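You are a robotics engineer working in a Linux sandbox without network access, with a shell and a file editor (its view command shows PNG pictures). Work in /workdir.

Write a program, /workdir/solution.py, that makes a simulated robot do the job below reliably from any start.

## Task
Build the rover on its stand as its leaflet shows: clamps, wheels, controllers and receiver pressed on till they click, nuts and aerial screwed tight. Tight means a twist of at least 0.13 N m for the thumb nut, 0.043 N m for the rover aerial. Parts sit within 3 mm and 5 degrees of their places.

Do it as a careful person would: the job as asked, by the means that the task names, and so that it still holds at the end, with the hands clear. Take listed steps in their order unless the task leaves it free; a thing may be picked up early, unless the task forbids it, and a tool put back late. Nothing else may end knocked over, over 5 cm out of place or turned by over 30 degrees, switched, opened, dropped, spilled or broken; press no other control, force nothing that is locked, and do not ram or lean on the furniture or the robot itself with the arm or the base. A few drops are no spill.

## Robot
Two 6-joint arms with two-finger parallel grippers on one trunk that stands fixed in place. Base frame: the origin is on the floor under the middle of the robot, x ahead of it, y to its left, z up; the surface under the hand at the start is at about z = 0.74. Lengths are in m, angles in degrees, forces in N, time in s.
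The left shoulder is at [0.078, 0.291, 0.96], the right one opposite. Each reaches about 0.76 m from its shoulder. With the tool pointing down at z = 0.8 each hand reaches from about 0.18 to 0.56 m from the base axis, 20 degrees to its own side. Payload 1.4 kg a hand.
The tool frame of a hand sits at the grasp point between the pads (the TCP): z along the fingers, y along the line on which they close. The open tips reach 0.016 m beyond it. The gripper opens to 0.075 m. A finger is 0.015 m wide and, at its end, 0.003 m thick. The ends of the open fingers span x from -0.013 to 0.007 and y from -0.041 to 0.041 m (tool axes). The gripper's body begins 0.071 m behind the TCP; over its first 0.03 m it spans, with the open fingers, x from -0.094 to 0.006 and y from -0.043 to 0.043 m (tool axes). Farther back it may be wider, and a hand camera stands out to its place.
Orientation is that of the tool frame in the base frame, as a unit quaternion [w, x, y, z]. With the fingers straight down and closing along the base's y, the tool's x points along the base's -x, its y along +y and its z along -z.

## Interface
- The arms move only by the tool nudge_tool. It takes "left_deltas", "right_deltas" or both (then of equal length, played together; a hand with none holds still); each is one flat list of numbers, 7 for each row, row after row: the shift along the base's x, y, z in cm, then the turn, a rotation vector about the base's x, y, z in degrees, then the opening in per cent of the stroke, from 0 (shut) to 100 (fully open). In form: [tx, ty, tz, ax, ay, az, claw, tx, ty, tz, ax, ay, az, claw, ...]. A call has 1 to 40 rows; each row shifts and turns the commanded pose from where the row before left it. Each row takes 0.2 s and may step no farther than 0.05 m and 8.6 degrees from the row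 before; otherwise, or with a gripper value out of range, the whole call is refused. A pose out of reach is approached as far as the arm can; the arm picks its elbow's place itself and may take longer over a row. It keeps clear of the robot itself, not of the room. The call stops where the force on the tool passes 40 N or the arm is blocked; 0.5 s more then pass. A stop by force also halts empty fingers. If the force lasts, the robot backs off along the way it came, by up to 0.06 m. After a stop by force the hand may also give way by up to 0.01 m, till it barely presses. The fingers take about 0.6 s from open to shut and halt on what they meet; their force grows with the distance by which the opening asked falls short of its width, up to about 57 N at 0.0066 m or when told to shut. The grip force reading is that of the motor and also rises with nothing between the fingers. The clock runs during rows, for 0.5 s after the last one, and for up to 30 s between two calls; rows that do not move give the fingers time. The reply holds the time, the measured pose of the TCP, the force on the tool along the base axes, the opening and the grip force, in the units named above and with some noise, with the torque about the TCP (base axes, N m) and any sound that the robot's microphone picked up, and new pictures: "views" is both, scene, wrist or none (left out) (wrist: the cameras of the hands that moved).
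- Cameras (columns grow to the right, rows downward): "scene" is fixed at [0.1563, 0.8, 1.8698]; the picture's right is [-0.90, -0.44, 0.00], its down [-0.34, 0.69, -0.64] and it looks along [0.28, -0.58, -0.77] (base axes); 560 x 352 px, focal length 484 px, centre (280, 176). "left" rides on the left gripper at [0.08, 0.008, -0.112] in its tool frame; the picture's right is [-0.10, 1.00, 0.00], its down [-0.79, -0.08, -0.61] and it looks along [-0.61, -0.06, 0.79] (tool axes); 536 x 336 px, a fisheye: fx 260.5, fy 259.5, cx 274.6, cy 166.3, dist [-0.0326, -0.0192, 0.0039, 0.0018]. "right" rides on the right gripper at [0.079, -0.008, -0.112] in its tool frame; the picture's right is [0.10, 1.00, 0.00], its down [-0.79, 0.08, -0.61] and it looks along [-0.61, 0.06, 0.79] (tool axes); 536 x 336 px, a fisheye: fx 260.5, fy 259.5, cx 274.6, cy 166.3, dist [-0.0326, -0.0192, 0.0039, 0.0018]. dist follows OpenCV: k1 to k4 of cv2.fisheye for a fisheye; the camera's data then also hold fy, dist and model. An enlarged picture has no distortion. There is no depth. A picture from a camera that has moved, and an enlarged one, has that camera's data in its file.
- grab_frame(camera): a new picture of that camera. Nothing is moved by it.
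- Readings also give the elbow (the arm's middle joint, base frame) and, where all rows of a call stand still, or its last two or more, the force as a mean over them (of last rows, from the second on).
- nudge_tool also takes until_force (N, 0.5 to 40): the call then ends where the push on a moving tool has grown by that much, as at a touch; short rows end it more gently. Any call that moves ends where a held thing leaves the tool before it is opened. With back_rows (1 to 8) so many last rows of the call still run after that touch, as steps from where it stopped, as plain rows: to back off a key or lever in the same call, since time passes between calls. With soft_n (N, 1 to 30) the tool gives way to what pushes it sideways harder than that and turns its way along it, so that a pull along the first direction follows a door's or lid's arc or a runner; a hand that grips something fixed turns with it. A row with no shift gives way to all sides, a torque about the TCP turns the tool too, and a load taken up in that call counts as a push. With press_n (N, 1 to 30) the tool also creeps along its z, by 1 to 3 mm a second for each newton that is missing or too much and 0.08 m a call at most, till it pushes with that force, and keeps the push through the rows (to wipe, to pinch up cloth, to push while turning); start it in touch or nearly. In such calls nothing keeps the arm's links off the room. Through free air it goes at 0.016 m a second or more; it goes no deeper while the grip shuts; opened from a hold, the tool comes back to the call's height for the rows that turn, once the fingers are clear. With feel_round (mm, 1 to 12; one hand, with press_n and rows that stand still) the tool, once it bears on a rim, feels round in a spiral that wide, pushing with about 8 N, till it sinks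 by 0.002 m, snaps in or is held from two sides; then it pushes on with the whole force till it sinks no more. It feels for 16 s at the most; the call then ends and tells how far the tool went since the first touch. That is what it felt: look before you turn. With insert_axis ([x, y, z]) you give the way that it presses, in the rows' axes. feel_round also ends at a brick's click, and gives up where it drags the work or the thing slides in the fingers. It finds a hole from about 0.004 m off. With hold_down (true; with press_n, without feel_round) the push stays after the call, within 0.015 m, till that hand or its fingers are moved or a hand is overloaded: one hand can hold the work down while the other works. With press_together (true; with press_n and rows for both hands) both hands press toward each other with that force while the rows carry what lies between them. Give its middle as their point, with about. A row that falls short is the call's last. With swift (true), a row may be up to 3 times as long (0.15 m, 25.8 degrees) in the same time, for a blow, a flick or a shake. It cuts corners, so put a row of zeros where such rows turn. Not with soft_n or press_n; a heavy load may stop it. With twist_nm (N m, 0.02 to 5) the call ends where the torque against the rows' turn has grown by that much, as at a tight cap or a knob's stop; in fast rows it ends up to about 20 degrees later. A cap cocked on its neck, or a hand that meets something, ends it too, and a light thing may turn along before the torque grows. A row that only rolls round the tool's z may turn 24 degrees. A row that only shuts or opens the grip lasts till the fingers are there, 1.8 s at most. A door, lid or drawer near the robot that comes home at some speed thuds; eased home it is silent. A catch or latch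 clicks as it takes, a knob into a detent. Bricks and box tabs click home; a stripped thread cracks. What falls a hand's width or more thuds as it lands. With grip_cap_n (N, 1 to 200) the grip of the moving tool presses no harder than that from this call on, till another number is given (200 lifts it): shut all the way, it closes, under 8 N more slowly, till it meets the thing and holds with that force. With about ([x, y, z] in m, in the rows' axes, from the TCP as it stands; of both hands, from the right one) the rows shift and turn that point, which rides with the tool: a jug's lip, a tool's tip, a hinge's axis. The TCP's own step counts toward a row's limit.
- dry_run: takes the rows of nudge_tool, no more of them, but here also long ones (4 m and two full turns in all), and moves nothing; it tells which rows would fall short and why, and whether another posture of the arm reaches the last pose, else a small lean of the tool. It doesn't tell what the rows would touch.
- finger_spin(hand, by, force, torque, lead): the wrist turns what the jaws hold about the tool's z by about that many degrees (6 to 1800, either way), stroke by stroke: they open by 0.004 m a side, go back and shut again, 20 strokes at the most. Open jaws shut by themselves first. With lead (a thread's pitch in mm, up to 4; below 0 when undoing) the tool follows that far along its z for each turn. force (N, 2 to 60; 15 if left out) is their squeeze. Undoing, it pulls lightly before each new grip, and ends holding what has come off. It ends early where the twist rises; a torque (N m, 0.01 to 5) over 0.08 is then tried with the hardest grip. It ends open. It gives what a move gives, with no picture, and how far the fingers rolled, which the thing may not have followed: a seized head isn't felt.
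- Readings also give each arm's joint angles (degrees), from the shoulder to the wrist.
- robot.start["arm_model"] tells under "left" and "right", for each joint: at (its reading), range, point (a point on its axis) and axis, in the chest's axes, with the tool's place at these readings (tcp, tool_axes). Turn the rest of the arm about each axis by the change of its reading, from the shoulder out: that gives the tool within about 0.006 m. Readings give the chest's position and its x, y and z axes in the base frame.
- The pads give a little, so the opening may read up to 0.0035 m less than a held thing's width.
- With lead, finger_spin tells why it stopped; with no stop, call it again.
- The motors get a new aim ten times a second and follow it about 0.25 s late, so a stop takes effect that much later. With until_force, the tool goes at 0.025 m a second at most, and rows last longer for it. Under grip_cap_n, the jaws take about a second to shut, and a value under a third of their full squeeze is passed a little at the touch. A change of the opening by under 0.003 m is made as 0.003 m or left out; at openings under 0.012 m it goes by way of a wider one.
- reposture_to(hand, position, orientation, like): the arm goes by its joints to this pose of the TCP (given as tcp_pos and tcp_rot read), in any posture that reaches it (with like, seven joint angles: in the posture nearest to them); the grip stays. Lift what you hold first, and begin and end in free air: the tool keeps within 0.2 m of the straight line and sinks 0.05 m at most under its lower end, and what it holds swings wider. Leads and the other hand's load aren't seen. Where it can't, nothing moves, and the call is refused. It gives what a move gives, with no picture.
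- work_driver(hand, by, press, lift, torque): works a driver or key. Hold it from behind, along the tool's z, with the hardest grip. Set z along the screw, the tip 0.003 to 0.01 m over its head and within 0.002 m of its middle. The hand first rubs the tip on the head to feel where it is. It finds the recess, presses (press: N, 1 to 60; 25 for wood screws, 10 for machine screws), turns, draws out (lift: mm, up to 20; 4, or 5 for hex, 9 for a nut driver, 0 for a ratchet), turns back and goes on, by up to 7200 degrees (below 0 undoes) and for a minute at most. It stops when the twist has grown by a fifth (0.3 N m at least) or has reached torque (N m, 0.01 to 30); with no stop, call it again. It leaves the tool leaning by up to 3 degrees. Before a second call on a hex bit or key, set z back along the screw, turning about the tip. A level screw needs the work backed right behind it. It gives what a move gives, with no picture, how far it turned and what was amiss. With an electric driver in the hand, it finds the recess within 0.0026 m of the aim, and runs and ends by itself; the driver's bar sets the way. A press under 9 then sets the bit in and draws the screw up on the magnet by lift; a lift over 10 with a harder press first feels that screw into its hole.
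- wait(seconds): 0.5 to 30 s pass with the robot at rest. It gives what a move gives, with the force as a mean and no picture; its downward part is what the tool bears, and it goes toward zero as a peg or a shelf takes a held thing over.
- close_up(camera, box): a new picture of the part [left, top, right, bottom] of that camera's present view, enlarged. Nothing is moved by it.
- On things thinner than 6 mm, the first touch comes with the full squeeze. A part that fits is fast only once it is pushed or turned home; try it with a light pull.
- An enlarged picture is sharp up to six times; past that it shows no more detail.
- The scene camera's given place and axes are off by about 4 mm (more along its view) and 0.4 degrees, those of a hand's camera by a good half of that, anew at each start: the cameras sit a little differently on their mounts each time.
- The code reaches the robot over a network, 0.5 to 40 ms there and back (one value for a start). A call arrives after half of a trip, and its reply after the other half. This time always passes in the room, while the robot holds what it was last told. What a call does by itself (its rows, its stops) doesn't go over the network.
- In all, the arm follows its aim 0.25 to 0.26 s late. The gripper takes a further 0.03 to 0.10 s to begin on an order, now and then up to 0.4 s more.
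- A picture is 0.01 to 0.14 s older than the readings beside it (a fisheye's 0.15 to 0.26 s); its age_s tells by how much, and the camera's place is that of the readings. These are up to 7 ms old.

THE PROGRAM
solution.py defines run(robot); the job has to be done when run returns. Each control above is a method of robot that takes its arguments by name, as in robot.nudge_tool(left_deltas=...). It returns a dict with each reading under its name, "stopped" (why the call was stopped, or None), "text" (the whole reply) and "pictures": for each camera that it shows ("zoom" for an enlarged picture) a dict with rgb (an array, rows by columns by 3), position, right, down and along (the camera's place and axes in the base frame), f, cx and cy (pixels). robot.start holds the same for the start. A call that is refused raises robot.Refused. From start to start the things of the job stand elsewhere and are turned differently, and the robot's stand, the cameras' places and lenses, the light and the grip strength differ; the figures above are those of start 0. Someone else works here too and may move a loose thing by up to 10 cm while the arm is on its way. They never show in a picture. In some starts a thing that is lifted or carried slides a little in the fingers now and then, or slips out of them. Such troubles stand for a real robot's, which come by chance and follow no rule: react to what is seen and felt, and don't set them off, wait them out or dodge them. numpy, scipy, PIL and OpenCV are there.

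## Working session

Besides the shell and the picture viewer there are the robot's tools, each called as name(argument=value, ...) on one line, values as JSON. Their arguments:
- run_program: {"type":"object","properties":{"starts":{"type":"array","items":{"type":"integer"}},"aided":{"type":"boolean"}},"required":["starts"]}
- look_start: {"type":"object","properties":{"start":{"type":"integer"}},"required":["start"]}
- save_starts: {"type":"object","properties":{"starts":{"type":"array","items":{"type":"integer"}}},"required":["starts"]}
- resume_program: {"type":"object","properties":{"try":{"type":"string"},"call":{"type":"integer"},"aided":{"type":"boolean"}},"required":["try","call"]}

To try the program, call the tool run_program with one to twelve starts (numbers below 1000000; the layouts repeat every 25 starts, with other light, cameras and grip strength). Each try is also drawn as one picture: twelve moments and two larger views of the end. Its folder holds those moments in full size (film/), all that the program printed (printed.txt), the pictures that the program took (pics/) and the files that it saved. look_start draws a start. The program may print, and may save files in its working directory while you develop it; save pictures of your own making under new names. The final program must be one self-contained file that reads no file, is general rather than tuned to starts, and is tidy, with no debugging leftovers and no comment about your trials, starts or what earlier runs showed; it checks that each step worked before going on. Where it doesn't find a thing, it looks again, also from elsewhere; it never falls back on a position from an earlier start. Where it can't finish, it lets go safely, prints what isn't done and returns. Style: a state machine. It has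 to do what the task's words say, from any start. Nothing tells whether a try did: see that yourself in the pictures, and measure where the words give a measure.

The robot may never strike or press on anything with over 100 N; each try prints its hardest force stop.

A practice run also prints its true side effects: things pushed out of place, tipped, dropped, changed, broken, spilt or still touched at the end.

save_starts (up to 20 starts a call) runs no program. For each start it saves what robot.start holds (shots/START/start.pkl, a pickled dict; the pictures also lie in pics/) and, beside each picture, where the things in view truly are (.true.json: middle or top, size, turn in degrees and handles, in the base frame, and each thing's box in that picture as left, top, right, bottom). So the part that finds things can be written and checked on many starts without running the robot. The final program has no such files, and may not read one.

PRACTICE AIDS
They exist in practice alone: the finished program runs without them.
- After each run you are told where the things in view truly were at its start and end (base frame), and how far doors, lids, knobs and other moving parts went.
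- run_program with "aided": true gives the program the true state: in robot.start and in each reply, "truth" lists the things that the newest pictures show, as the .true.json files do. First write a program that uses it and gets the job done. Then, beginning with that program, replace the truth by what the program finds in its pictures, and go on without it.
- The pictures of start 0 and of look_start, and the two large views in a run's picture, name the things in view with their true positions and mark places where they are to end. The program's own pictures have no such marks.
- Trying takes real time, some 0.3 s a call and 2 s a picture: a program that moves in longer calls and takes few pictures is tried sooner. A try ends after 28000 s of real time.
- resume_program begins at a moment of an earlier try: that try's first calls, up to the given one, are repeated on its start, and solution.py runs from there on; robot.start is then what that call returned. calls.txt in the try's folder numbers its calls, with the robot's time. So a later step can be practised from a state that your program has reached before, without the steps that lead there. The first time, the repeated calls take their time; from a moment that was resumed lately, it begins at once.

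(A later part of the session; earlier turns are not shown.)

```bash
cd /workdir; wc -l src/*.py; cat src/g_job.py
```

```text
   179 src/a_geometry.py
   129 src/b_models.py
   295 src/c_vision.py
   296 src/d_arms.py
   182 src/e_world.py
   370 src/f_plan.py
   354 src/g_job.py
   538 src/h_skills.py
   247 src/i_machine.py
  2590 total
from f_plan import *  #dev


# ---------------------------------------------------------------- the job

WALL_BESIDE_CHASSIS = 0.61
PARK, ASIDE = np.array([[0, -50, 110, 85, 90, 0.0], [-70, 45, 55, 45, 90, 0]])
BENCH_MIDDLE = np.array([0.56, -0.08])
STANCES = ((25, 0, 0), (25, 0, 70), (35, 35, 30), (55, 0, 0), (40, 0, 0, 0.22), (35, -35, -30), (25, 0, -70), (10, 0, 0))
SEARCH_ORDER = (('chassis',), ('rack',), ('holder', 'deck', 'battery'),
                ('clamp', 'motor', 'nut', 'controller', 'receiver', 'wheel', 'aerial'))
SWEEP = [(x, y) for i, y in enumerate((-0.09, -0.27, -0.45, 0.09, 0.27, 0.45)) for x in (0.34, 0.53, 0.72)[::(-1) ** i]]
THREADS = {'nut': SimpleNamespace(length=4.6, pitch=0.8, tight=0.13, grip=50),
           'aerial': SimpleNamespace(length=3.5, pitch=0.8, tight=0.043, grip=28)}


class Seat:
    """A part's place on its base. The part comes from the side way, can first touch at the height rim (mm), is in
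    its seat below the height inside, and is then left to rest, pressed till it clicks, poked or squeezed home, or
    screwed down."""

    def __init__(self, name, base, home, rim, inside, finish='rest', way=(0, 0, 1), poses=None):
        self.name, self.base, self.home, self.poses = name, base, home, poses or [home]
        self.rim, self.inside, self.finish, self.way = rim * MM, inside * MM, finish, np.array(way, float)
        self.sway = ((0,), (0,))
        self.thing, self.fast, self.done = None, False, False


def motor_seat(x, side):
    """A motor comes down a little too far out, to pass the socket, and then moves in, to pass the wall."""
    seat = Seat('motor', 'chassis', shift(x, side * 35.4, 10) @ pose(rz(90 * side) @ ry(90)), SOCKET_TOP, 2.5)
    seat.sway = ((16.5, 18.5), (-0.6, 1.4))
    return seat


def clamp_seat(x):
    """A clamp is held with a finger under it, so it is left with its peg half in, leaning away from the hand."""
    poses = [shift(x, 0, SOCKET_TOP - 3.8) @ pose(ry(10) @ rx(side)) @ shift(z=12) @ CROSS for side in (-4, 4)]
    return Seat('clamp', 'chassis', shift(x, 0, SOCKET_TOP) @ CROSS, 5, 0.9, 'poke', poses=poses)


def wheel_seat(x, side):
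    """A wheel is slid onto its shaft with a finger behind it, for which there is room only a little short of home."""
    home = shift(x, side * 63, 10) @ pose(rz(90 - 90 * side) @ rx(-90))
    return Seat('wheel', 'chassis', home, 10, 3.5, 'squeeze', (0, side, 0), [shift(y=2 * side) @ home])


def screw_seat(name, x, foot, top):
    """A threaded part is left where its thread begins."""
    start = foot + THREADS[name].length
    return Seat(name, 'deck', shift(x, 0, foot), top - start, (top - start) / 2, 'screw', poses=[shift(x, 0, start)])


def leaflet():
    """The steps in the leaflet's order; within a step, the far places come first."""
    corners = list(itertools.product((AXLE, -AXLE), (1, -1)))
    return [*[motor_seat(x, s) for x, s in corners], clamp_seat(AXLE), clamp_seat(-AXLE),
            *[wheel_seat(x, s) for x, s in corners],
            Seat('battery', 'chassis', np.eye(4), 5.4, 3.7),
            Seat('deck', 'chassis', shift(z=POST_TOP), STUD_TOP - POST_TOP, 3),
            *[screw_seat('nut', x, DECK_FLOOR, STUD_TOP - POST_TOP) for x in (POST, -POST)],
            *[Seat('controller', 'deck', shift(x, 0, DECK_FLOOR + 1) @ CROSS, 3.3, 3, 'click') for x in (CONTROLLER_X, -CONTROLLER_X)],
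            Seat('receiver', 'deck', shift(RECEIVER_X, 0, DECK_FLOOR + 1) @ CROSS, 3.3, 3, 'click'),
            screw_seat('aerial', MAST, MAST_FOOT, MAST_TOP)]


class Workbench:
    """The two arms and what is known of the things before them, with the basic moves and looks."""

    def __init__(self, robot):
        self.robot, self.arms = robot, [Arm(hand, robot) for hand in SIDE]
        self.arms[0].other, self.arms[1].other = self.arms[::-1]
        self.things, self.frame, self.refuted, self.seats = [], [], [], leaflet()

    @property
    def chassis(self):
        return self.frame[0]

    def loose(self, name):
        return [t for t in self.things if t.name == name and t.parent is None]

    def missing(self):
        return [name for name in KINDS if sum(t.name == name for t in self.things) < KINDS[name].count]

    def points(self, *without):
        return np.vstack([move(t.pose, SURFACES[t.name]) for t in self.things if t not in without and t.parent not in self.arms])

    def stuck(self, name):
        """The parts of a kind that were left askew on their seats, to be taken anew."""
        return [t for t in self.loose(name) if t.rest is None]

    def later_points(self, thing):
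        """What will stand round a part by its turn: all that does now, and the parts fitted earlier with their ways in."""
        earlier = itertools.takewhile(lambda seat: seat.name != thing.name, self.seats)
        return np.vstack([self.points(thing)] + [
            move(self.chassis.pose @ nudged(seat.home, d * seat.way), SURFACES[seat.name])
            for seat in earlier if seat.base == 'chassis' and not seat.done for d in (0, 0.02 * (1 - seat.way[2]))])

    def bodies(self, view, *without):
        """All that may hide something in a view."""
        back = inv(view.pose)
        near = [t for t in self.things if t not in without
                and view.inside(view.pixel(move(back @ t.pose, SURFACES[t.name][::5])), -10).any()]
        hands = []
        if hasattr(view, 'arm'):
            other = view.arm.other
            hands = [(fingers(round(view.width, 4)), view.tool), (fingers(round(other.width, 4)), back @ other.pose)]
        return [(t.solids, back @ t.pose) for t in near] + hands

    # ------------------------------------------------------------ moving

    def travel(self, arm, M, still=1):
        """Goes to M by the joints, with the other arm out of the way."""
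        self.park(arm.other)
        self.swing(arm, M, still)

    def park(self, arm, posture=PARK):
        if np.abs(inverse(arm.hand, arm.aim) - posture).max() > 15:
            self.swing(arm, arm.at(posture), 0)

    def swing(self, arm, M, still):
        """Keeps hand and load off the wall and high enough over all that stands on the table, with the elbow bent."""
        shape = hand_shape(STROKE)[2]
        if arm.load:
            shape = np.vstack([shape, move(arm.load.local, SURFACES[arm.load.name][::10])])
        ceiling = max(TABLE + HEADROOM, self.points()[:, 2].max() + 0.02 if self.things else 0)
        start, end = arm.q, arm.joints(M)
        path = []
        for q in np.linspace(start, end, int(np.abs(end - start).max() / 6) + 2):
            P = arm.at(q)
            P = nudged(P, (0, max(0, -arm.wall_gap(P)), max(0, ceiling - move(P, shape)[:, 2].min())))
            path.append(arm.at(np.clip(arm.joints(P, min(q[2], ELBOW_STEADY)), LOW, HIGH)))
        arm.sag, arm.adrift = arm.sag / 2, arm.adrift or arm.rows > MOST_ROWS
        arm.follow(path + [M], still)

    def viewpoint(self, arm, target, lean, side=0.0, roll=0.0, distance=0.11):
        """A tool pose that shows the target, leaned as asked or as much more as the arm's reach needs."""
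        for more in range(0, 60, 5):
            R = tool_axes(heading(target - shoulder(arm.hand)), lean + more, side) @ rz(roll)
            M = pose(R, target - distance * R[:, 2])
            M[2, 3] += max(0, TABLE + HEADROOM - move(M, hand_shape(STROKE)[2])[:, 2].min())
            if arm.room(M) > 4:
                return M
        return None

    def openness(self, arm, M, points, without=None):
        """The share of the points that nothing hides from the hand's camera at the tool pose M."""
        back = inv(M @ arm.mount)
        points = move(back, points)
        bodies = [(t.solids, back @ t.pose) for t in self.things if t is not without and t.parent not in self.arms]
        return np.mean(cast(bodies, points / points[:, 2:])[0] > points[:, 2] - 2 * MM)

    def viewpoints(self, points, without=None, distance=0.11):
        """The arms and tool poses that show the points, best first."""
        found, target = [], points.mean(0)
        for arm, (side, roll) in itertools.product(self.arms, ((0, 0), (0, 90), (0, -90), (30, 0), (-30, 0))):
            M = self.viewpoint(arm, target, 20, side, roll, distance)
            if M is not None:
                cost = np.linalg.norm(target - shoulder(arm.hand)) + (abs(roll) + abs(side)) / 600 + arm.strain(M, 90)
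                found.append((self.openness(arm, M, points, without) - cost, arm, M))
        return [f[1:] for f in sorted(found, key=lambda f: -f[0])]

    # ------------------------------------------------------------ looking

    def sight_chassis(self, view, tries=12):
        """The chassis's pose as a hand's view shows it, or None. The arm's calibration learns from the sight."""
        calibration, known = view.arm.calibration, self.chassis.pose
        solids = self.chassis.solids + [s.moved(t.local) for t in self.frame[1:] for s in t.solids]
        guess, others = inv(view.pose) @ known, self.bodies(view, *self.frame)
        covariance = 2 * calibration.doubt(view, known)
        fit = locate(view, solids, guess, covariance + doubt([0.1] * 3 + [0.4] * 3), others, tries)
        if fit.found < 0.6:
            fit = max(fit, locate(view, solids, guess, covariance + doubt([0.7] * 3 + [3] * 3), others, 60), key=Fit.merit)
        trace('chassis', view, fit, solids, others, guess)  #dev
        if fit.found < 0.45:
            return None
        calibration.add(view, known, fit)
        view.pose = calibration.camera(view)
        return view.pose @ fit.pose

    def measure_camera(self, arm):
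        """Finds how the camera sits on the hand from how it sees the fingers."""
        arm.open_to(0.03)
        view = arm.look(move(arm.pose, np.array([0, 0, -0.005])), 0.04)
        solids = fingers(round(view.width, 4), 'grey')
        fit = locate(view, solids, view.tool, doubt([0.2, 0.2, 0.2, 2, 2, 4], inv(view.tool)))
        trace('fingers', view, fit, solids, (), view.tool)  #dev
        arm.open_to(STROKE, 3)
        if fit.found > 0.4:
            tip = np.array([0, 0, 0.01])
            arm.calibration.camera_shift = tip - move(inv(view.tool) @ fit.pose, tip)

    def calibrate(self, arm):
        """Looks at the chassis from many sides; returns how often it was found."""
        target = move(self.chassis.pose, np.array([0, 0, 0.01]))
        seen = 0
        for stance in STANCES:
            M = self.viewpoint(arm, target, *stance)
            if M is not None:
                self.travel(arm, M, 2)
                if not arm.calibration.sights:
                    self.measure_camera(arm)
                seen += self.sight_chassis(arm.look(target, 0.125), 150 if seen < 3 else 40) is not None
        return seen

    def add(self, thing, view):
        """Notes a thing with what it holds. The wheels stand in their racks as they will sit on that side of the rover."""
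        self.things.append(thing)
        say('   found', thing.name, thing.pose[:3, 3] / MM, thing.merit)  #dev
        if thing.name == 'chassis':
            thing.put(pose(rz(heading(thing.pose[:, 0])), (*thing.pose[:2, 3], TABLE + STAND)))
            self.frame = [thing]
            for arm in self.arms:
                arm.wall = thing.pose[1, 3] - WALL_BESIDE_CHASSIS
        seen = inv(view.pose) @ thing.pose
        for name, M in sorted(CONTENTS.get(thing.name, []), key=lambda held: -paint_match(view, MODELS[held[0]], seen @ held[1], ())):
            turn = 180 if name == 'wheel' and thing.pose[1, 3] < self.chassis.pose[1, 3] else 0
            part = Thing(name, thing.pose @ M @ pose(ry(turn)), rest=pose(M[:3, :3], UP * M[2, 3]))
            part.home, part.evidence = thing, part.evidence + 1.5
            self.things = [t for t in self.things if t not in self.loose(name) or not (t.doubtful or overlap(t, part))]
            self.things += [part] if name in self.missing() else []

    def credible(self, thing):
        """The leaflet behind the chassis shows pictures of the parts, and other work lies to the left: a find there
        has to be plain. So has one that a closer look has refuted before."""
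        x, y = (thing.pose - self.chassis.pose)[:2, 3] if self.frame else (0, 0)
        elsewhere = x > (0.18 if abs(y) < 0.2 else 0.25) or y > 0.53
        refuted = [t.merit + 0.1 for t in self.refuted if t.name == thing.name and overlap(t, thing)]
        return thing.merit > max([0.75 if elsewhere else 0.28, *refuted])

    def discover(self, view):
        """Notes all missing things that a view shows."""
        for names in SEARCH_ORDER:
            if self.frame or 'chassis' in names:
                wanted = [name for name in names if name in self.missing()]
                for thing in detect(view, wanted, self.things, self.bodies(view), self.credible):
                    self.add(thing, view)

    def step_aside(self, arm, choice):
        """Leaves an arm folded up or stretches it out to its side, whichever hides less from the scene camera; each
        further choice takes the other."""
        eye = np.array(self.robot.start['pictures']['scene']['position'])

        def hiding(q):
            joints = [frame[:3, 3] for frame in links(arm.hand, q)]
            body = np.vstack([np.linspace(a, b, 6) for a, b in zip(joints, joints[1:])])
            shadow = eye + (body - eye) * (eye[2] - TABLE) / np.maximum(eye[2] - body[:, 2:], MM)
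            return -min(np.linalg.norm(shadow[:, :2] - BENCH_MIDDLE, axis=1).min(), 0.22)

        postures = sorted((q for q in (PARK, ASIDE) if q is PARK or arm.wall_gap(arm.at(q)) > 0.1), key=hiding)
        self.park(arm)
        self.park(arm, postures[choice % len(postures)])

    def look_from_above(self, choice=0):
        for arm in self.arms:
            self.step_aside(arm, choice)
        view = overview(self.robot)
        keep(f'overview{len(self.things) or ""}', (view.rgb, view.f, view.centre, view.pose))  #dev
        for arm in self.arms:
            self.park(arm)
        self.discover(view)

    def look_round(self, point, radius=0.06):
        """Looks for missing things round a point on the table, with a hand's camera."""
        point = np.r_[point[:2], TABLE + 0.008]
        ring = np.array([point + r * radius * rz(a)[:, 0] for r in (0.3, 1) for a in range(0, 360, 30)])
        for arm, M in self.viewpoints(ring, distance=0.18)[:1]:
            arm.claw = 100.0
            self.travel(arm, M, 2)
            view = arm.look(point, 0.17)
            self.frame and trace('round', view, Fit(inv(view.pose) @ self.chassis.pose), self.chassis.solids[:2], (), inv(view.pose) @ self.chassis.pose)  #dev
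            self.discover(view)

    def sweep(self, names):
        """Looks over the whole table, patch by patch, until none of these kinds is missing."""
        for x, y in SWEEP:
            if set(names) & set(self.missing()):
                self.look_round((x, self.chassis.pose[1, 3] + y))

    # ------------------------------------------------------------ planning

    def staging_places(self, thing):
        """Poses on free parts of the table where a part can be laid down to be taken anew."""
        shape, around = SURFACES[thing.name][::7], cKDTree(self.points(thing)[:, :2])
        sort, middle, places = KINDS[thing.name], self.chassis.pose[1, 3], []
        for yaw in range(0, 20 if thing.name in THREADS else sort.period, 20):
            spots = [pose(rz(yaw), (x, middle + y, TABLE)) @ sort.rests[0]
                     for x in np.arange(0.32, 0.57, 0.04) for y in np.arange(-0.42, 0.33, 0.04)]
            places += [M for M in spots if around.query(move(M, shape)[:, :2], distance_upper_bound=0.022)[0].min() > 1]
        return places[::1 + len(places) // 250]

    def base_of(self, seat):
        return next(t for t in self.frame if t.name == seat.base)

    def targets(self, seat):
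        M, around = self.base_of(seat).pose, self.points(seat.thing, *self.stuck(seat.name))
        return [Station(seat.name, M @ P, around, M[:3, :3] @ seat.way, turning=seat.finish == 'screw') for P in seat.poses]

    def sources(self, things, skews, around=None):
        """The stations of loose parts; at a skew, the shutting fingers are left to turn the part by that much."""
        return [Station(t.name, t.pose @ level(t.pose) @ pose(rz(skew)) @ inv(level(t.pose)),
                        self.points(t) if around is None else around, thing=t, skewed=skew != 0)
                for t in things for skew in skews if not (skew and t.home)]

    def awkward(self, thing):
        """Whether a loose part will be out of reach by its turn, or in the way before it."""
        later = self.later_points(thing)
        if cKDTree(later[len(self.points(thing)):]).query(move(thing.pose, SURFACES[thing.name]))[0].min() < 4 * MM:
            return True
        return not any(station.can_take(self.arms) for station in self.sources([thing], (0, -15, 15), later))

    def drag_plan(self, arms, thing, probe):
        return best_drag(arms, probe, thing, self.points(thing), self.later_points(thing))

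    def rake_for(self, thing):
        """How to take a wheel so that it stands far out of the fingers and its tyre can drag a part."""
        stations = self.sources([t for t in self.loose('wheel') if t is not thing], (0,))
        for arm in sorted(self.arms, key=lambda arm: np.linalg.norm(thing.pose[:3, 3] - shoulder(arm.hand))):
            holds = filter(None, (station.hold(arm, g) for station in stations for g in range(len(GRIPS['wheel']))))
            for hold in sorted(holds, key=lambda h: h.cost - (inv(h.tool) @ h.part)[2, 3] / (5 * MM))[:3]:
                if self.drag_plan([arm], thing, Probe(inv(hold.tool) @ hold.part)):
                    return SimpleNamespace(arm=arm, take=hold, leave=hold, staged=False)
        raise Trouble(f'the {thing.name} is out of reach')

    def by_stage(self, sources, targets):
        """The best carry of a part to a staging place from which it can go to one of the targets."""
        thing, found = sources[0].thing, []
        around = self.points(thing)
        stages = [Station(thing.name, P, around, UP) for P in self.staging_places(thing)]
        costs = [hope(self.arms, sources, [s]) + hope(self.arms, [s], targets) for s in stages]
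        for i in np.argsort(costs)[:min(np.isfinite(costs).sum(), 12)]:
            first = best_carry(self.arms, sources, [stages[i]])
            second = first and best_carry(self.arms, [Station(thing.name, stages[i].pose, around)], targets)
            if second:
                first.cost, first.staged = first.cost + second.cost, True
                found.append(first)
            if len(found) == 4:
                break
        return cheapest(found)

    def route(self, things, seat):
        """The next carry toward a seat: straight there if one grip suits both ends, else to a staging place."""
        targets = self.targets(seat)
        for skews in ((0,), (-15, 15), (-30, 30)):
            sources = [s for s in self.sources(things, skews) if s.can_take(self.arms)]
            direct = [s for s in sources if s.thing.rest is not None]
            best = best_carry(self.arms, direct, targets) if direct else None
            if best and best.cost < 4:
                return best
            for source in sorted(sources, key=lambda s: min(s.strain(arm).min() for arm in self.arms)):
                best = cheapest([best, self.by_stage([source], targets)])
                if best:
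                    return best
        return None
```

```bash
cd /workdir; cat src/h_skills.py
```

```text
from g_job import *  #dev


# ---------------------------------------------------------------- handling parts

SQUEEZE = {'aerial': 25, 'nut': 25}
LIGHT_GRIP, MOST_SLIDE = 10, 13
FENCED = ('battery', 'controller', 'receiver')
CORNERS = np.array([(1, 1), (1, -1), (-1, 1), (-1, -1)])
ROUND = ('wheel', 'nut', 'aerial')


def size_of(thing):
    return np.linalg.norm(SURFACES[thing.name], axis=1).max()


class Fitting:
    """The moves that bring a held part into its seat: goal is its pose there, way the side from which it comes."""

    def __init__(self, arm, seat, hold, base):
        self.arm, self.seat, self.thing, self.goal = arm, seat, arm.load, hold.part
        self.in_base, self.in_hand, self.way = inv(base) @ hold.part, inv(hold.tool) @ hold.part, base[:3, :3] @ seat.way
        self.pecks, self.offset, self.sighted = 0, np.zeros(3), False

    def sight_line(self):
        """The direction across the way in along which the camera looks, and so tells places worst."""
        ray = (self.goal - self.arm.pose @ self.arm.mount)[:3, 3]
        ray -= self.way * (ray @ self.way)
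        return ray / np.linalg.norm(ray)

    def entered(self):
        return -5 * MM < self.height() < self.seat.inside

    def part(self, height):
        return nudged(self.goal @ shift(z=np.interp(height / MM, *self.seat.sway)), height * self.way + self.offset)

    def tool(self, height):
        return self.part(height) @ inv(self.thing.local)

    def height(self):
        return (self.thing.pose - self.goal)[:3, 3] @ self.way

    def aside(self):
        return (self.thing.pose - self.part(self.height()))[:3, 3]

    def hover(self, height):
        self.arm.line(self.tool(height), 0.004, 0)
        self.arm.settle(self.tool(height), 0.7 + 1.5 * np.abs(self.way), self.thing.local)

    def push(self, force, inward=0.0):
        """Pushes the part toward its seat, and back along its own axis."""
        self.arm.lean_on(self.arm.pose, -force * self.way - inward * self.goal[:3, 2], self.thing.pose[:3, 3], still=0)

    def advance(self):
        """Moves the part in until it is home or stuck. A motor that rests on the wall is slid off it."""
        while self.height() > MM:
            target = max(self.height() - 7 * MM, -2.5 * MM)
            self.arm.follow([self.tool(h) for h in np.linspace(self.height(), target, 5)[1:]], 0)
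            say('     advance', self.height() / MM, self.aside() / MM)  #dev
            on_wall = self.seat.name == 'motor' and abs(self.height() / MM - WALL_TOP) < 2.7
            for force in ((0.7, 2.5), (2.5, 1.5)) if on_wall else ((3,),):
                if self.height() > target + 3.5 * MM:
                    self.push(*force)
                    say('     pushed ', force, self.height() / MM, self.aside() / MM)  #dev
            if self.height() > target + 3.5 * MM:
                return

    def peck(self, tries):
        """Sets the part in. Where it meets a rim, it is lifted and set down anew, ever farther round the aim."""
        for _ in range(tries):
            line = self.sight_line()
            axes = np.array([1.6 * line, 0.7 * np.cross(self.way, line)])
            self.offset = np.clip(0.35 * (self.pecks - 1), 0, 2.5) * MM * rz(137 * self.pecks)[:2, 0] @ axes
            self.pecks += 1
            self.hover(min(self.height(), self.seat.rim) + 3.5 * MM)
            self.advance()
            if self.height() < self.seat.inside:
                return
            self.arm.allow_for(-self.aside())

    def tilted(self, corner, share, inset, height):
        """The tool's pose with a corner of the part dipped by a share of the full tilt, at an inset and a height from its place."""
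        size = self.thing.solids[0].corners[:, :2].max(0)
        point, slopes = np.r_[size * corner, 0], np.degrees(2 * MM / size) * corner
        M = pose(rx(-share * slopes[1]) @ ry(share * slopes[0]), point - inset * np.r_[corner, 0] + UP * height)
        return self.goal @ M @ pose(None, -point) @ inv(self.thing.local)

    def corners(self):
        """The part's corners that the arm can dip without stretching out, those farthest from the hand first."""
        arm, toward = self.arm, (self.goal[:3, :3].T @ self.arm.pose[:3, 2])[:2]
        least = min(arm.room(self.tool(0), ELBOW_STEADY - 8) - 1, 0)
        corners = [c for c in CORNERS if arm.room(self.tilted(c, 1, 0, 0), ELBOW_STEADY - 8) > least]
        return sorted(corners, key=lambda corner: -corner @ toward)[:2]

    def tip_in(self, corner):
        """Dips one corner of a flat-bottomed part into its fence, pushes it into the fence's corner and lays it flat."""
        arm, rim, tool = self.arm, self.seat.rim, functools.partial(self.tilted, corner)
        point, outward = np.r_[self.thing.solids[0].corners[:, :2].max(0) * corner, 0], np.r_[corner, 0]
        arm.line(nudged(arm.pose, UP * max(rim + 2 * MM - self.height(), 0)), still=0)
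        arm.line(tool(1, 1.8 * MM, rim + 2 * MM), 0.005, 0)
        arm.settle(tool(1, 1.8 * MM, rim + 2 * MM), (1, 1, 1.3), self.thing.local @ pose(None, point))
        arm.line(tool(1, 1.8 * MM, rim - 3.5 * MM), 0.002, 0)
        say('     dipped', move(inv(self.goal) @ self.thing.pose, point) / MM - point / MM)  #dev
        sideways, at = self.goal[:3, :3] @ outward * 1.3, move(self.goal, point)
        arm.lean_on(tool(1, 0, rim - 3 * MM), sideways, at, steps=3, still=0)
        say('     cornered', move(inv(self.goal) @ self.thing.pose, point) / MM - point / MM)  #dev
        arm.send([arm.pushing(tool(k, 0, rim - 3 * MM), sideways - 2.5 * (1 - k) * UP, at) for k in np.linspace(0.85, 0, 6)])
        say('     flat', six_numbers(inv(self.goal) @ self.thing.pose))  #dev
        arm.send([arm.pushing(self.tool(0), 0.5 * sideways - 3.5 * UP, self.goal[:3, 3], twist)
                  for twist in (0.2, 0.2, -0.2, -0.2, 0)])
        say('     twisted', six_numbers(inv(self.goal) @ self.thing.pose))  #dev

    def caught(self):
        """Whether a threaded part sits over its stud: leaned on from two sides, it stays where it is."""
        start, line, places = self.arm.pose, self.sight_line(), []
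        for side in (1, -1):
            self.arm.lean_on(start, 2 * side * line - UP, self.thing.pose[:3, 3], steps=4, still=0)
            places.append(self.thing.pose[:3, 3])
        middle = nudged(start, np.mean(places, axis=0) - move(start @ self.thing.local, np.zeros(3)))
        self.arm.lean_on(middle, -UP, self.thing.pose[:3, 3], still=0)
        say('     caught', (places[0] - places[1]) / MM, self.height() / MM, self.aside() / MM)  #dev
        return abs((places[0] - places[1]) @ line) < 5 * MM

    def start_thread(self):
        """Gives a threaded part its first clockwise turn, with a light grip; tells whether it then sits on its stud."""
        arm = self.arm
        if not self.caught():
            return False
        arm.popped = False
        arm.open_to(0, 1, grip_cap_n=LIGHT_GRIP)
        axis, start = pose(None, self.thing.pose[:3, 3]), arm.pose
        arm.follow([nudged(axis @ pose(rz(-a)) @ inv(axis) @ start, -2.5 * MM * UP) for a in range(5, FIRST_TURN + 1, 5)])
        if arm.popped and not self.caught():
            arm.open_to(0, 1, grip_cap_n=SQUEEZE[self.thing.name])
            return False
        return True


class Handler(Workbench):
    """Takes parts, lays them down, fits and fastens them."""

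    def sight(self, thing, view, guess, covariance, tries=30):
        """A thing's pose as a view shows it near a guess, and how sure that is."""
        others, guess = self.bodies(view, thing), inv(view.pose) @ guess
        fit = locate(view, thing.solids, guess, covariance, others, tries)
        trace(thing.name, view, fit, thing.solids, others, guess, likelihood(view, thing.solids, fit, others))  #dev
        spin = heading((inv(guess) @ fit.pose)[:, 0]) if thing.name in ROUND else 0
        return view.pose @ fit.pose @ pose(rz(-spin)), likelihood(view, thing.solids, fit, others)

    def resting(self, thing):
        """How a loose thing should lie, going by where it was last seen, and how far it may differ from that."""
        M, rest, far = thing.pose, thing.rest, thing.spread
        racks = [t for t in self.things if t.name == 'rack' and t not in (thing, thing.home)]
        under = [move(inv(t.pose) @ M, SURFACES[thing.name])[:, :2] / MM - (53, 0) for t in racks]
        if rest is None or any((np.abs(p) < (86, 48)).all(1).any() for p in under):
            return M, doubt([2, 2, far / 2 + 1, far, far, 2.5], level(M))
        M = pose(rz(heading((M @ inv(rest))[:, 0])), (*M[:2, 3], TABLE + rest[2, 3])) @ pose(rest[:3, :3])
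        height = 0.7 + 3 * np.linalg.norm((M - self.chassis.pose)[:3, 3])
        return M, doubt([0.4, 0.4, far / 2 + 1, far, far, height], level(M))

    def right_way_round(self, thing, view, M, sure):
        """A sighted pose and how sure it is; or the same turned round, if the looks so far speak for that."""
        middle, back = move(M, thing.solids[0].centre), inv(view.pose)
        turned = pose(rz(180), middle) @ pose(None, -middle) @ M
        evidence = spokes(view, back @ M) if thing.name == 'wheel' else favours(
            view, thing.solids, back @ M, back @ turned, self.bodies(view, thing))
        say('   evidence', thing.name, thing.evidence, evidence)  #dev
        total = min(thing.evidence, 1.5) + evidence
        if total < 0:
            M, sure = self.sight(thing, view, turned, doubt([1, 1, 2, 2, 2, 1.5], level(turned)), 8)
        return M, sure, abs(total)

    def refresh(self, thing, view, least=0.36):
        """Takes a loose thing's pose from a view; tells whether it was found there."""
        if thing.name == 'aerial' and thing.home and self.refresh(thing.home, view):
            guess = thing.home.pose @ thing.rest
            M, sure = self.sight(thing, view, guess, doubt([1.5, 1.5, 0.5, 1, 1, 0.4], level(guess)))
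        else:
            guess, covariance = self.resting(thing)
            misread = view.arm.calibration.doubt(view, guess)
            M, sure = self.sight(thing, view, guess, misread + covariance)
            if sure < 0.55 and thing.name in GRIPS:
                askew = self.sight(thing, view, guess, misread + doubt([7, 7, 12, 10, 10, 3], level(guess)), 70)
                M, sure = askew if askew[1] > max(sure + 0.15, 0.6) else (M, sure)
        evidence = thing.evidence
        if thing.name in ALIKE_BOTH_WAYS and sure > 0.25:
            M, sure, evidence = self.right_way_round(thing, view, M, sure)
        if sure < max(least, 0.5 * (thing.name == 'wheel'), 0.44 * thing.doubtful):
            return False
        for t in self.things:
            if t.home is thing and t.spread > 4:
                t.put(M @ inv(thing.pose) @ t.pose)
        thing.put(M)
        thing.spread, thing.evidence = 2.0, evidence
        return True

    def in_sight(self, arm, M, thing):
        return self.openness(arm, M, move(thing.pose, SURFACES[thing.name][::9]), thing)

    def inspect(self, thing, carry=None):
        """Looks at a part and its neighbours, if it can from the side that the hand will come from; tells whether it is there."""
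        stances = []
        if carry:
            M = nudged(carry.take.tool, -0.09 * carry.take.tool[:3, 2])
            M[2, 3] += max(0, TABLE + HEADROOM - move(M, hand_shape(STROKE)[2])[:, 2].min())
            usable = carry.arm.room(M) > 2 and carry.arm.strain(M, 90) < 1 and self.in_sight(carry.arm, M, thing) > 0.6
            stances = [(carry.arm, M)] if usable else []
        found = False
        for k, (arm, M) in enumerate((stances + self.viewpoints(move(thing.pose, SURFACES[thing.name][::9]), thing))[:6]):
            arm.claw = 100.0
            self.travel(arm, M, 2)
            view = arm.look(thing.pose[:3, 3], 0.11)
            for t in self.things:
                if t.parent is None and t not in (self.chassis, thing) and t.spread > 4 \
                        and view.inside(view.pixel(move(inv(view.pose), t.pose[:3, 3])), 30):
                    self.refresh(t, view, 0.5)
            found |= self.refresh(thing, view)
            if thing.evidence > 0.45 if found else k == 1:
                break
        return found

    def last_look(self, arm, thing):
        """Looks at a part from just before it, unless something hides it; tells whether it is still there."""
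        return self.in_sight(arm, arm.pose, thing) < 0.45 or self.refresh(thing, arm.look(thing.pose[:3, 3], size_of(thing) + 0.02))

    def take(self, arm, hold):
        """Picks a part up; tells whether it was still there."""
        thing, way = hold.thing, way_out(hold.tool)
        tool_in_part, likeness = inv(thing.pose) @ hold.tool, inv(thing.pose) @ hold.part
        arm.claw = 100 * hold.opening / STROKE
        arm.tried.append(hold.tool)
        above = nudged(hold.tool, HOVER * way)
        if np.abs(gap(arm.pose, above)[:3]).max() > 25 or np.abs(gap(arm.pose, above)[3:5]).max() > 90:
            self.travel(arm, above, 0)
        else:
            arm.line(nudged(above, UP * 0.01), 0.025, 0)
        arm.line(nudged(hold.tool, 0.7 * HOVER * way), still=2)
        if not self.last_look(arm, thing):
            return False
        if np.linalg.norm(gap(hold.tool, thing.pose @ tool_in_part)[:3]) > 40:
            raise Trouble(f'the {thing.name} lies otherwise than it seemed')
        self.pinch(arm, hold, thing.pose @ tool_in_part, thing.pose @ likeness, way)
        arm.line(nudged(arm.pose, UP * 0.015), 0.005, 0)
        arm.line(nudged(arm.pose, UP * 0.03), still=2)
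        self.feel_load(arm.look(thing.pose[:3, 3], size_of(thing) + 0.01))
        return True

    def pinch(self, arm, hold, tool, part, way):
        """Comes along a way to the pose tool and shuts on the part, which the fingers then set straight."""
        thing = hold.thing
        arm.follow([nudged(tool, k * HOVER * way) for k in (0.55, 0.55, 0.4, 0.25, 0.1, 0)], 0)
        arm.settle(tool, (1.2, 1.2, 1.3), tries=4)
        if np.abs(gap(tool, arm.pose)[3:]).max() > 7:
            raise Trouble(f'the hand does not get to the {thing.name}')
        arm.open_to(0, 4, grip_cap_n=SQUEEZE.get(thing.name, 200))
        say('   grip', arm.width / MM, 'for', hold.width / MM, gap(tool, arm.pose))  #dev
        if not -3 * MM < arm.width - hold.width < 4 * MM:
            thing.spread = 5.0
            raise Trouble(f'the fingers missed the {thing.name}')
        miss = six_numbers(inv(tool) @ arm.pose) * (0, 1, 0, 1, 0, 1)
        thing.put(arm.pose @ inv(tool @ small_pose(miss)) @ part, arm)
        arm.load, thing.gripped, hold.tool, hold.part = thing, thing.local, arm.pose, thing.pose

    def feel_load(self, view):
        """Takes from a hand's view how its part sits in the fingers: as it was gripped, unless it has plainly slid."""
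        arm, thing = view.arm, view.arm.load
        if self.in_sight(arm, arm.pose, thing) < 0.15:
            return
        at, pitch = inv(thing.gripped) @ pose(None, PAD), 1 if thing.name in THREADS else 3
< truncated lines 270-275 >
... max(best[1] + gain + 0.15 * far, 0.36):
                    best, thing.gripped = slid, inv(arm.pose) @ slid[0]
        if best[1] > 0.28:
            thing.put(best[0], arm)

    def draw_back(self, arm, opening):
        """Eases off, opens the fingers and takes them away."""
        start = arm.pose
        arm.line(start, still=0)
        arm.open_to(opening, 2)
        arm.follow([nudged(start, d * MM * way_out(start)) for d in (3, 7, 12, 20, 32, 45)], 2)

    def let_go(self, arm, opening, parent=None):
        arm.load.put(arm.load.pose, parent)
        arm.load = None
        self.draw_back(arm, opening)

    def resting_tool(self, arm, hold):
        """The tool's pose for laying its part down: with the part level, unless it has slid too far for that."""
        local, shape = arm.load.local, SURFACES[arm.load.name]
        tool = hold.part @ inv(local)
        if arm.load.home or arm.room(tool, LOW[2]) > -2 and clearance(tool, arm.width, self.points()) > -2 * MM:
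            return tool
        return nudged(hold.tool, UP * (move(hold.part, shape)[:, 2].min() - move(hold.tool @ local, shape)[:, 2].min()))

    def lay_down(self, arm, hold):
        thing = arm.load
        self.travel(arm, nudged(self.resting_tool(arm, hold), UP * 0.04), 2)
        self.feel_load(arm.look(thing.pose[:3, 3], size_of(thing) + 0.01))
        tool = self.resting_tool(arm, hold)
        for _ in range(4):
            arm.line(nudged(tool, UP * 0.015), still=0)
            arm.settle(nudged(tool, UP * 0.015), (1, 1, 3), thing.local, tries=3 if thing.home else 0)
            arm.line(nudged(tool, -UP * 3 * MM), 0.005)
            if gap(tool, arm.pose)[5] < 4:
                break
        self.let_go(arm, hold.opening)
        thing.spread = 4.0

    def drag(self, arms, thing, probe):
        """Drags a part that no grip can reach to a nearer or freer place; tells whether there was a way to."""
        plan = self.drag_plan(arms, thing, probe)
        if plan is None:
            return False
        (arm, path, force), before = plan, thing.pose
        arm.claw = 0.0
        self.travel(arm, nudged(path[0], UP * 0.028), 2)
        self.last_look(arm, thing)
        path = nudged(path, (thing.pose - before)[:3, 3])
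        start, ahead = path[0], move(path[-1], PAD) - move(path[0], PAD)
        above, ahead = nudged(start, UP * (4 if force else 11) * MM), ahead / np.linalg.norm(ahead)
        arm.tried.append(start)
        arm.line(above, 0.008, 0)
        arm.settle(above, (1.5, 1.5, 2))
        arm.line(start, 0.003, 0)
        arm.lean_on(start, -force * UP, move(start, PAD), still=0)
        arm.send([arm.pushing(M, max(force, 0.7) * (0.7 * ahead - UP), move(M, PAD)) for M in path[1:]], 1)
        say('   dragged', force, gap(path[-1], arm.pose), gap(start, path[-1])[3:])  #dev
        thing.put(nudged(thing.pose, (move(arm.pose, PAD) - move(start, PAD)) * (1, 1, 0)))
        arm.lean_on(arm.pose, np.zeros(3), move(arm.pose, PAD), still=0)
        arm.line(nudged(arm.pose, UP * 0.03 - 0.005 * ahead), 0.006)
        return True

    # ------------------------------------------------------------ fitting and fastening

    def sight_base(self, seat, view):
        """The pose of the thing that a seat is on, as a view shows it, or None."""
        base, chassis = self.base_of(seat), self.sight_chassis(view)
        if chassis is None or base is self.chassis:
            return chassis
        M, sure = self.sight(base, view, chassis @ base.local, doubt([0.15, 0.15, 0.3, 0.4, 0.4, 0.3]), 3)
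        return M if sure > 0.35 else chassis @ base.local

    def correction(self, seat, arm):
        """The motion from where a seat is taken to be to where the arm's camera shows it."""
        base = self.base_of(seat).pose
        seen = self.sight_base(seat, arm.look((base @ seat.home)[:3, 3], 0.1))
        return np.eye(4) if seen is None else seen @ inv(base)

    def aim(self, fitting, radius):
        """Looks at the held part and its seat together."""
        arm = fitting.arm
        view = arm.look(fitting.goal[:3, 3] + fitting.seat.rim * fitting.way, radius)
        self.feel_load(view)
        base = self.sight_base(fitting.seat, view)
        if base is not None:
            fitting.goal, fitting.sighted = base @ fitting.in_base, True
        tool = self.base_of(fitting.seat).pose @ fitting.in_base @ inv(fitting.thing.local)
        say('   aim', fitting.height() / MM, fitting.aside() / MM, 'room', arm.room(tool), clearance(tool, arm.width + MM, self.points()) / MM)  #dev
        cramped = arm.room(tool, LOW[2]) < -4 or clearance(tool, arm.width + MM, self.points()) < -2 * MM
        tipped = fitting.seat.name in FENCED and np.linalg.norm(gap(fitting.in_hand, fitting.thing.local)[:3]) > MOST_SLIDE
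        if fitting.height() > fitting.seat.inside and (cramped or tipped):
            raise Trouble(f'the {fitting.thing.name} sits badly in the fingers')

    def secure(self, fitting, radius):
        """Makes sure of a part that seems to have entered its seat, before the fingers leave it; tells whether it has."""
        arm, finish = fitting.arm, fitting.seat.finish
        if finish == 'click':
            arm.press(arm.pose, -fitting.way, fitting.thing.pose[:3, 3])
        if finish == 'screw' and not fitting.start_thread():
            arm.line(nudged(arm.pose, UP * (fitting.seat.rim + 0.004 - fitting.height())), 0.004, 2)
        elif finish != 'click' or arm.clicked:
            return True
        self.aim(fitting, radius)
        return False

    def insert(self, fitting):
        """Brings the held part before its seat and sets it in."""
        arm, seat, radius = fitting.arm, fitting.seat, 0.025 + size_of(fitting.thing)
        arm.tried.append(fitting.tool(0))
        self.travel(arm, nudged(fitting.tool(seat.rim + 0.012), 0.02 * UP), 2)
        self.aim(fitting, 0.11)
        arm.line(fitting.tool(seat.rim + 0.006), 0.008, 2)
        self.aim(fitting, radius)
        if not fitting.sighted:
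            raise Trouble(f'the seat of the {seat.name} cannot be seen')
        for attempt in range(6):
            corners = fitting.corners() if seat.name in FENCED and attempt % 3 < 2 else []
            if corners:
                fitting.tip_in(corners[attempt % 3 % len(corners)])
            else:
                fitting.peck(3)
            fitting.push(1)
            arm.send([], 1)
            self.aim(fitting, radius)
            if arm.clicked or fitting.entered() and (self.secure(fitting, radius) or attempt > 2 and seat.finish == 'click'):
                return
        raise Trouble(f'the {seat.name} does not go into its seat')

    def misfit(self, seat, arm):
        """Looks at a part in its seat. Returns how proud it stands (mm), how far aside (mm) and how far it leans; or None.
        One view tells distance poorly, so the part is first looked for on the line along which it went in."""
        thing, base = seat.thing, self.base_of(seat)
        view = arm.look(thing.pose[:3, 3], 0.03 + size_of(thing))
        seen = self.sight_base(seat, view)
        if seen is None:
            return None
        guess = seen @ inv(base.pose) @ thing.pose
        home = min(seen @ seat.home @ likenesses(thing.name), key=lambda M: np.abs(M - guess).sum())
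        in_line = nudged(home, seen[:3, :3] @ seat.way * max((inv(seen) @ guess - seat.home)[:3, 3] @ seat.way, 0) / 2)
        lean = 1 if seat.fast else 3
        M, sure = self.sight(thing, view, in_line, doubt([lean, lean, lean, *(0.6 + 3 * np.abs(seat.way))], level(in_line)), 16)
        for sigmas, tries in (([3, 3, 2, 1.5, 1.5, 2.5], 20), ([8, 8, 8, 5, 5, 5], 60)):
            if sure < 0.6:
                other = self.sight(thing, view, guess, doubt(sigmas, level(guess)), tries)
                M, sure = other if other[1] > sure + 0.08 else (M, sure)
        if sure < 0.35:
            return None
        M = inv(seen) @ M
        thing.put(base.pose @ M, self.chassis)
        off, lean = (M - seat.home)[:3, 3] / MM, np.degrees(np.arccos(min(M[:3, 2] @ seat.home[:3, 2], 1)))
        say('   MISFIT', seat.name, off, lean, sure)  #dev
        return off @ seat.way, np.linalg.norm(np.cross(off, seat.way)), lean

    def second_look(self, seat):
        """The misfit of a part as it shows from higher up, or None."""
        for arm, M in self.viewpoints(move(seat.thing.pose, SURFACES[seat.name][::9]), seat.thing)[:4]:
            self.travel(arm, M, 2)
            misfit = self.misfit(seat, arm)
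            if misfit:
                return misfit
        return None

    def squeeze(self, seat):
        """Presses a wheel home by shutting the fingers on it and the wall behind it; returns the arm that did it."""
        thing, base = seat.thing, self.chassis.pose
        proud = np.clip((inv(base) @ thing.pose - seat.home)[:3, 3] @ seat.way, MM, seat.rim)
        thing.put(base @ nudged(seat.home, proud * seat.way), self.chassis)
        hub = seat.home[:3, 3] + (proud + 10 * MM) * seat.way
        arm, tool, opening = next(vices(self.arms, base, hub, self.points()), (None,) * 3)
        if arm is None:
            return self.poke(seat, PRESSES)
        arm.tried.append(tool)
        arm.claw, arm.clicked = 100 * (opening + 4 * MM) / STROKE, False
        self.travel(arm, nudged(tool, HOVER * way_out(tool)), 2)
        tool = self.correction(seat, arm) @ tool
        arm.follow([nudged(tool, d * MM * way_out(tool)) for d in (40, 32, 24)], 0)
        arm.claw = 100 * (opening + MM) / STROKE
        arm.line(nudged(tool, 0.019 * way_out(tool)), still=0)
        arm.settle(nudged(tool, 0.019 * way_out(tool)), (1.2, 2, 3))
        arm.follow([nudged(tool, d * MM * way_out(tool)) for d in (15, 10, 5, 0)], 0)
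        arm.settle(tool, (1.5, 2.5, 1.5), tries=4)
        say('   vice', gap(tool, arm.pose), opening / MM, arm.width / MM, turn_vector(tool[:3, :3] @ np.diag([-1, 1, -1.0])))  #dev
        if gap(tool, arm.pose)[5] < 5.5:
            arm.open_to(opening - 0.02, 6, grip_cap_n=200)
        say('   squeezed', gap(tool, arm.pose), arm.width / MM, arm.clicked)  #dev
        self.draw_back(arm, opening + MM)
        return arm

    def poke(self, seat, forces):
        """Presses a part home with the shut fingers; returns the arm that did it."""
        thing, base = seat.thing, self.base_of(seat).pose
        way, home = base[:3, :3] @ seat.way, base @ seat.home
        point = home[:3, 3] + way * (move(pose(home[:3, :3]), SURFACES[thing.name]) @ way).max()
        proud = max((thing.pose - home)[:3, 3] @ way, 0)
        arm, tool = next(pokes(self.arms, Probe(), point, -way, self.points(thing), min(max(forces), 26)), (None, None))
        if arm is None:
            raise Trouble(f'there is no room to press on the {thing.name}')
        arm.tried.append(tool)
        arm.claw, arm.clicked = 0.0, False
        self.travel(arm, nudged(tool, way * (proud + 0.015) + UP * 0.02), 2)
        seen = self.correction(seat, arm)
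        tool, point = seen @ tool, move(seen, point)
        arm.line(nudged(tool, way * (proud + 0.004)), 0.006, 0)
        arm.settle(nudged(tool, way * (proud + 0.004)), (1.5, 1.5, 1.5))
        arm.line(tool, 0.003, 0)
        arm.press(tool, -way, point, forces)
        arm.line(nudged(tool, way * 0.015), 0.004, 0)
        arm.claw = 70.0
        arm.line(nudged(tool, way * 0.02 + UP * 0.025), still=2)
        thing.put(home, self.chassis)
        return arm

    def stroke(self, arm, path, width, grip, **options):
        """Grips a threaded part, turns it along a path of tool poses and goes back with open fingers. Returns the
        share of the path that it got through and why it was stopped, if it was; or None if the hand has strayed."""
        if arm.rows > MOST_ROWS:
            arm.restate_aim()
        arm.settle(path[0], (1.5, 1.5, 1.8), tries=2)
        arm.open_to(0, 1, grip_cap_n=grip)
        held = abs(arm.width - width) < 3 * MM
        at = gap(path[0], arm.pose)  #dev
        stopped = arm.send(arm.led([nudged(M, -UP * (2 + grip / 15) * MM) for M in path[1:]]), **options) if held else None
        k = int(np.argmin([abs(gap(arm.pose, M)[2]) for M in path]))
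        say('   stroke grip', grip, 'w', arm.width / MM, 'at', at[3:], 'end', k, len(path), gap(path[k], arm.pose), 'T', arm.torque, stopped)  #dev
        arm.open_to(width + 0.008, 1)
        if not held or np.abs(gap(path[k], arm.pose)[3:]).max() > 9:
            return None
        arm.follow(path[k::-1], 0)
        return k / (len(path) - 1), stopped

    def screw(self, seat):
        """Runs a threaded part down with a light grip, and tightens it with one that slips before the thread strips.
        A hand that strays comes anew, for a shorter arc. Returns the arm, and whether the part resisted twice running."""
        thread, base, width = THREADS[seat.name], self.base_of(seat).pose, GRIPS[seat.name][0].width
        arm, arc = best_arc(self.arms, Station(seat.name, base @ seat.home, self.points(seat.thing), UP))
        if len(arc) < 3:
            raise Trouble(f'there is no room to turn the {seat.name}')
        rise = UP * thread.pitch * MM / 360
        left, resisted = np.clip((seat.thing.pose - base @ seat.home)[2, 3], 0, thread.length * MM) / rise[2], 0
        for attempt in range(4):
            trim = min(attempt, (len(arc) - 3) // 2)
            arm.claw = 100 * (width + 0.008) / STROKE
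            self.travel(arm, nudged(arc[trim], max(left, 0) * rise + 0.035 * way_out(arc[trim])), 2)
            tools = self.correction(seat, arm) @ arc[trim:len(arc) - trim]
            path = np.array([tools[0]] + [M for A, B in zip(tools, tools[1:]) for M in steps_between(A, B, 1, 8)])
            arm.line(nudged(path[0], max(left, 0) * rise + 0.01 * way_out(path[0])), 0.008, 0)
            arm.settle(nudged(path[0], max(left, 0) * rise + 0.01 * way_out(path[0])), (2, 2, 3))
            arm.line(nudged(path[0], max(left, 0) * rise), 0.005, 0)
            say('   ARC', arm.hand, len(tools), np.degrees(np.arccos(-tools[0][2, 2])), left * rise[2] / MM, arm.joints(tools)[:, 2].min())  #dev
            while left > -900 and resisted < 2:
                options = {'twist_nm': 1.15 * thread.tight} if left <= 400 else {}
                turned = self.stroke(arm, nudged(path, max(left, 0) * rise), width, thread.grip if options else LIGHT_GRIP, **options)
                if not turned:
                    break
                share, stopped = turned
                resisted = resisted + 1 if options and stopped and 'left the tool' not in stopped else 0
                left -= max(share * 15 * (len(tools) - 1), 15)
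                say('     left', left)  #dev
            arm.follow([nudged(arm.pose, d * MM * way_out(arm.pose)) for d in (5, 12, 20, 32, 45)], 2)
            if turned:
                break
        seat.thing.put(base @ nudged(seat.home, max(left, 0) * rise * (resisted < 2)), self.chassis)
        return arm, resisted == 2
```

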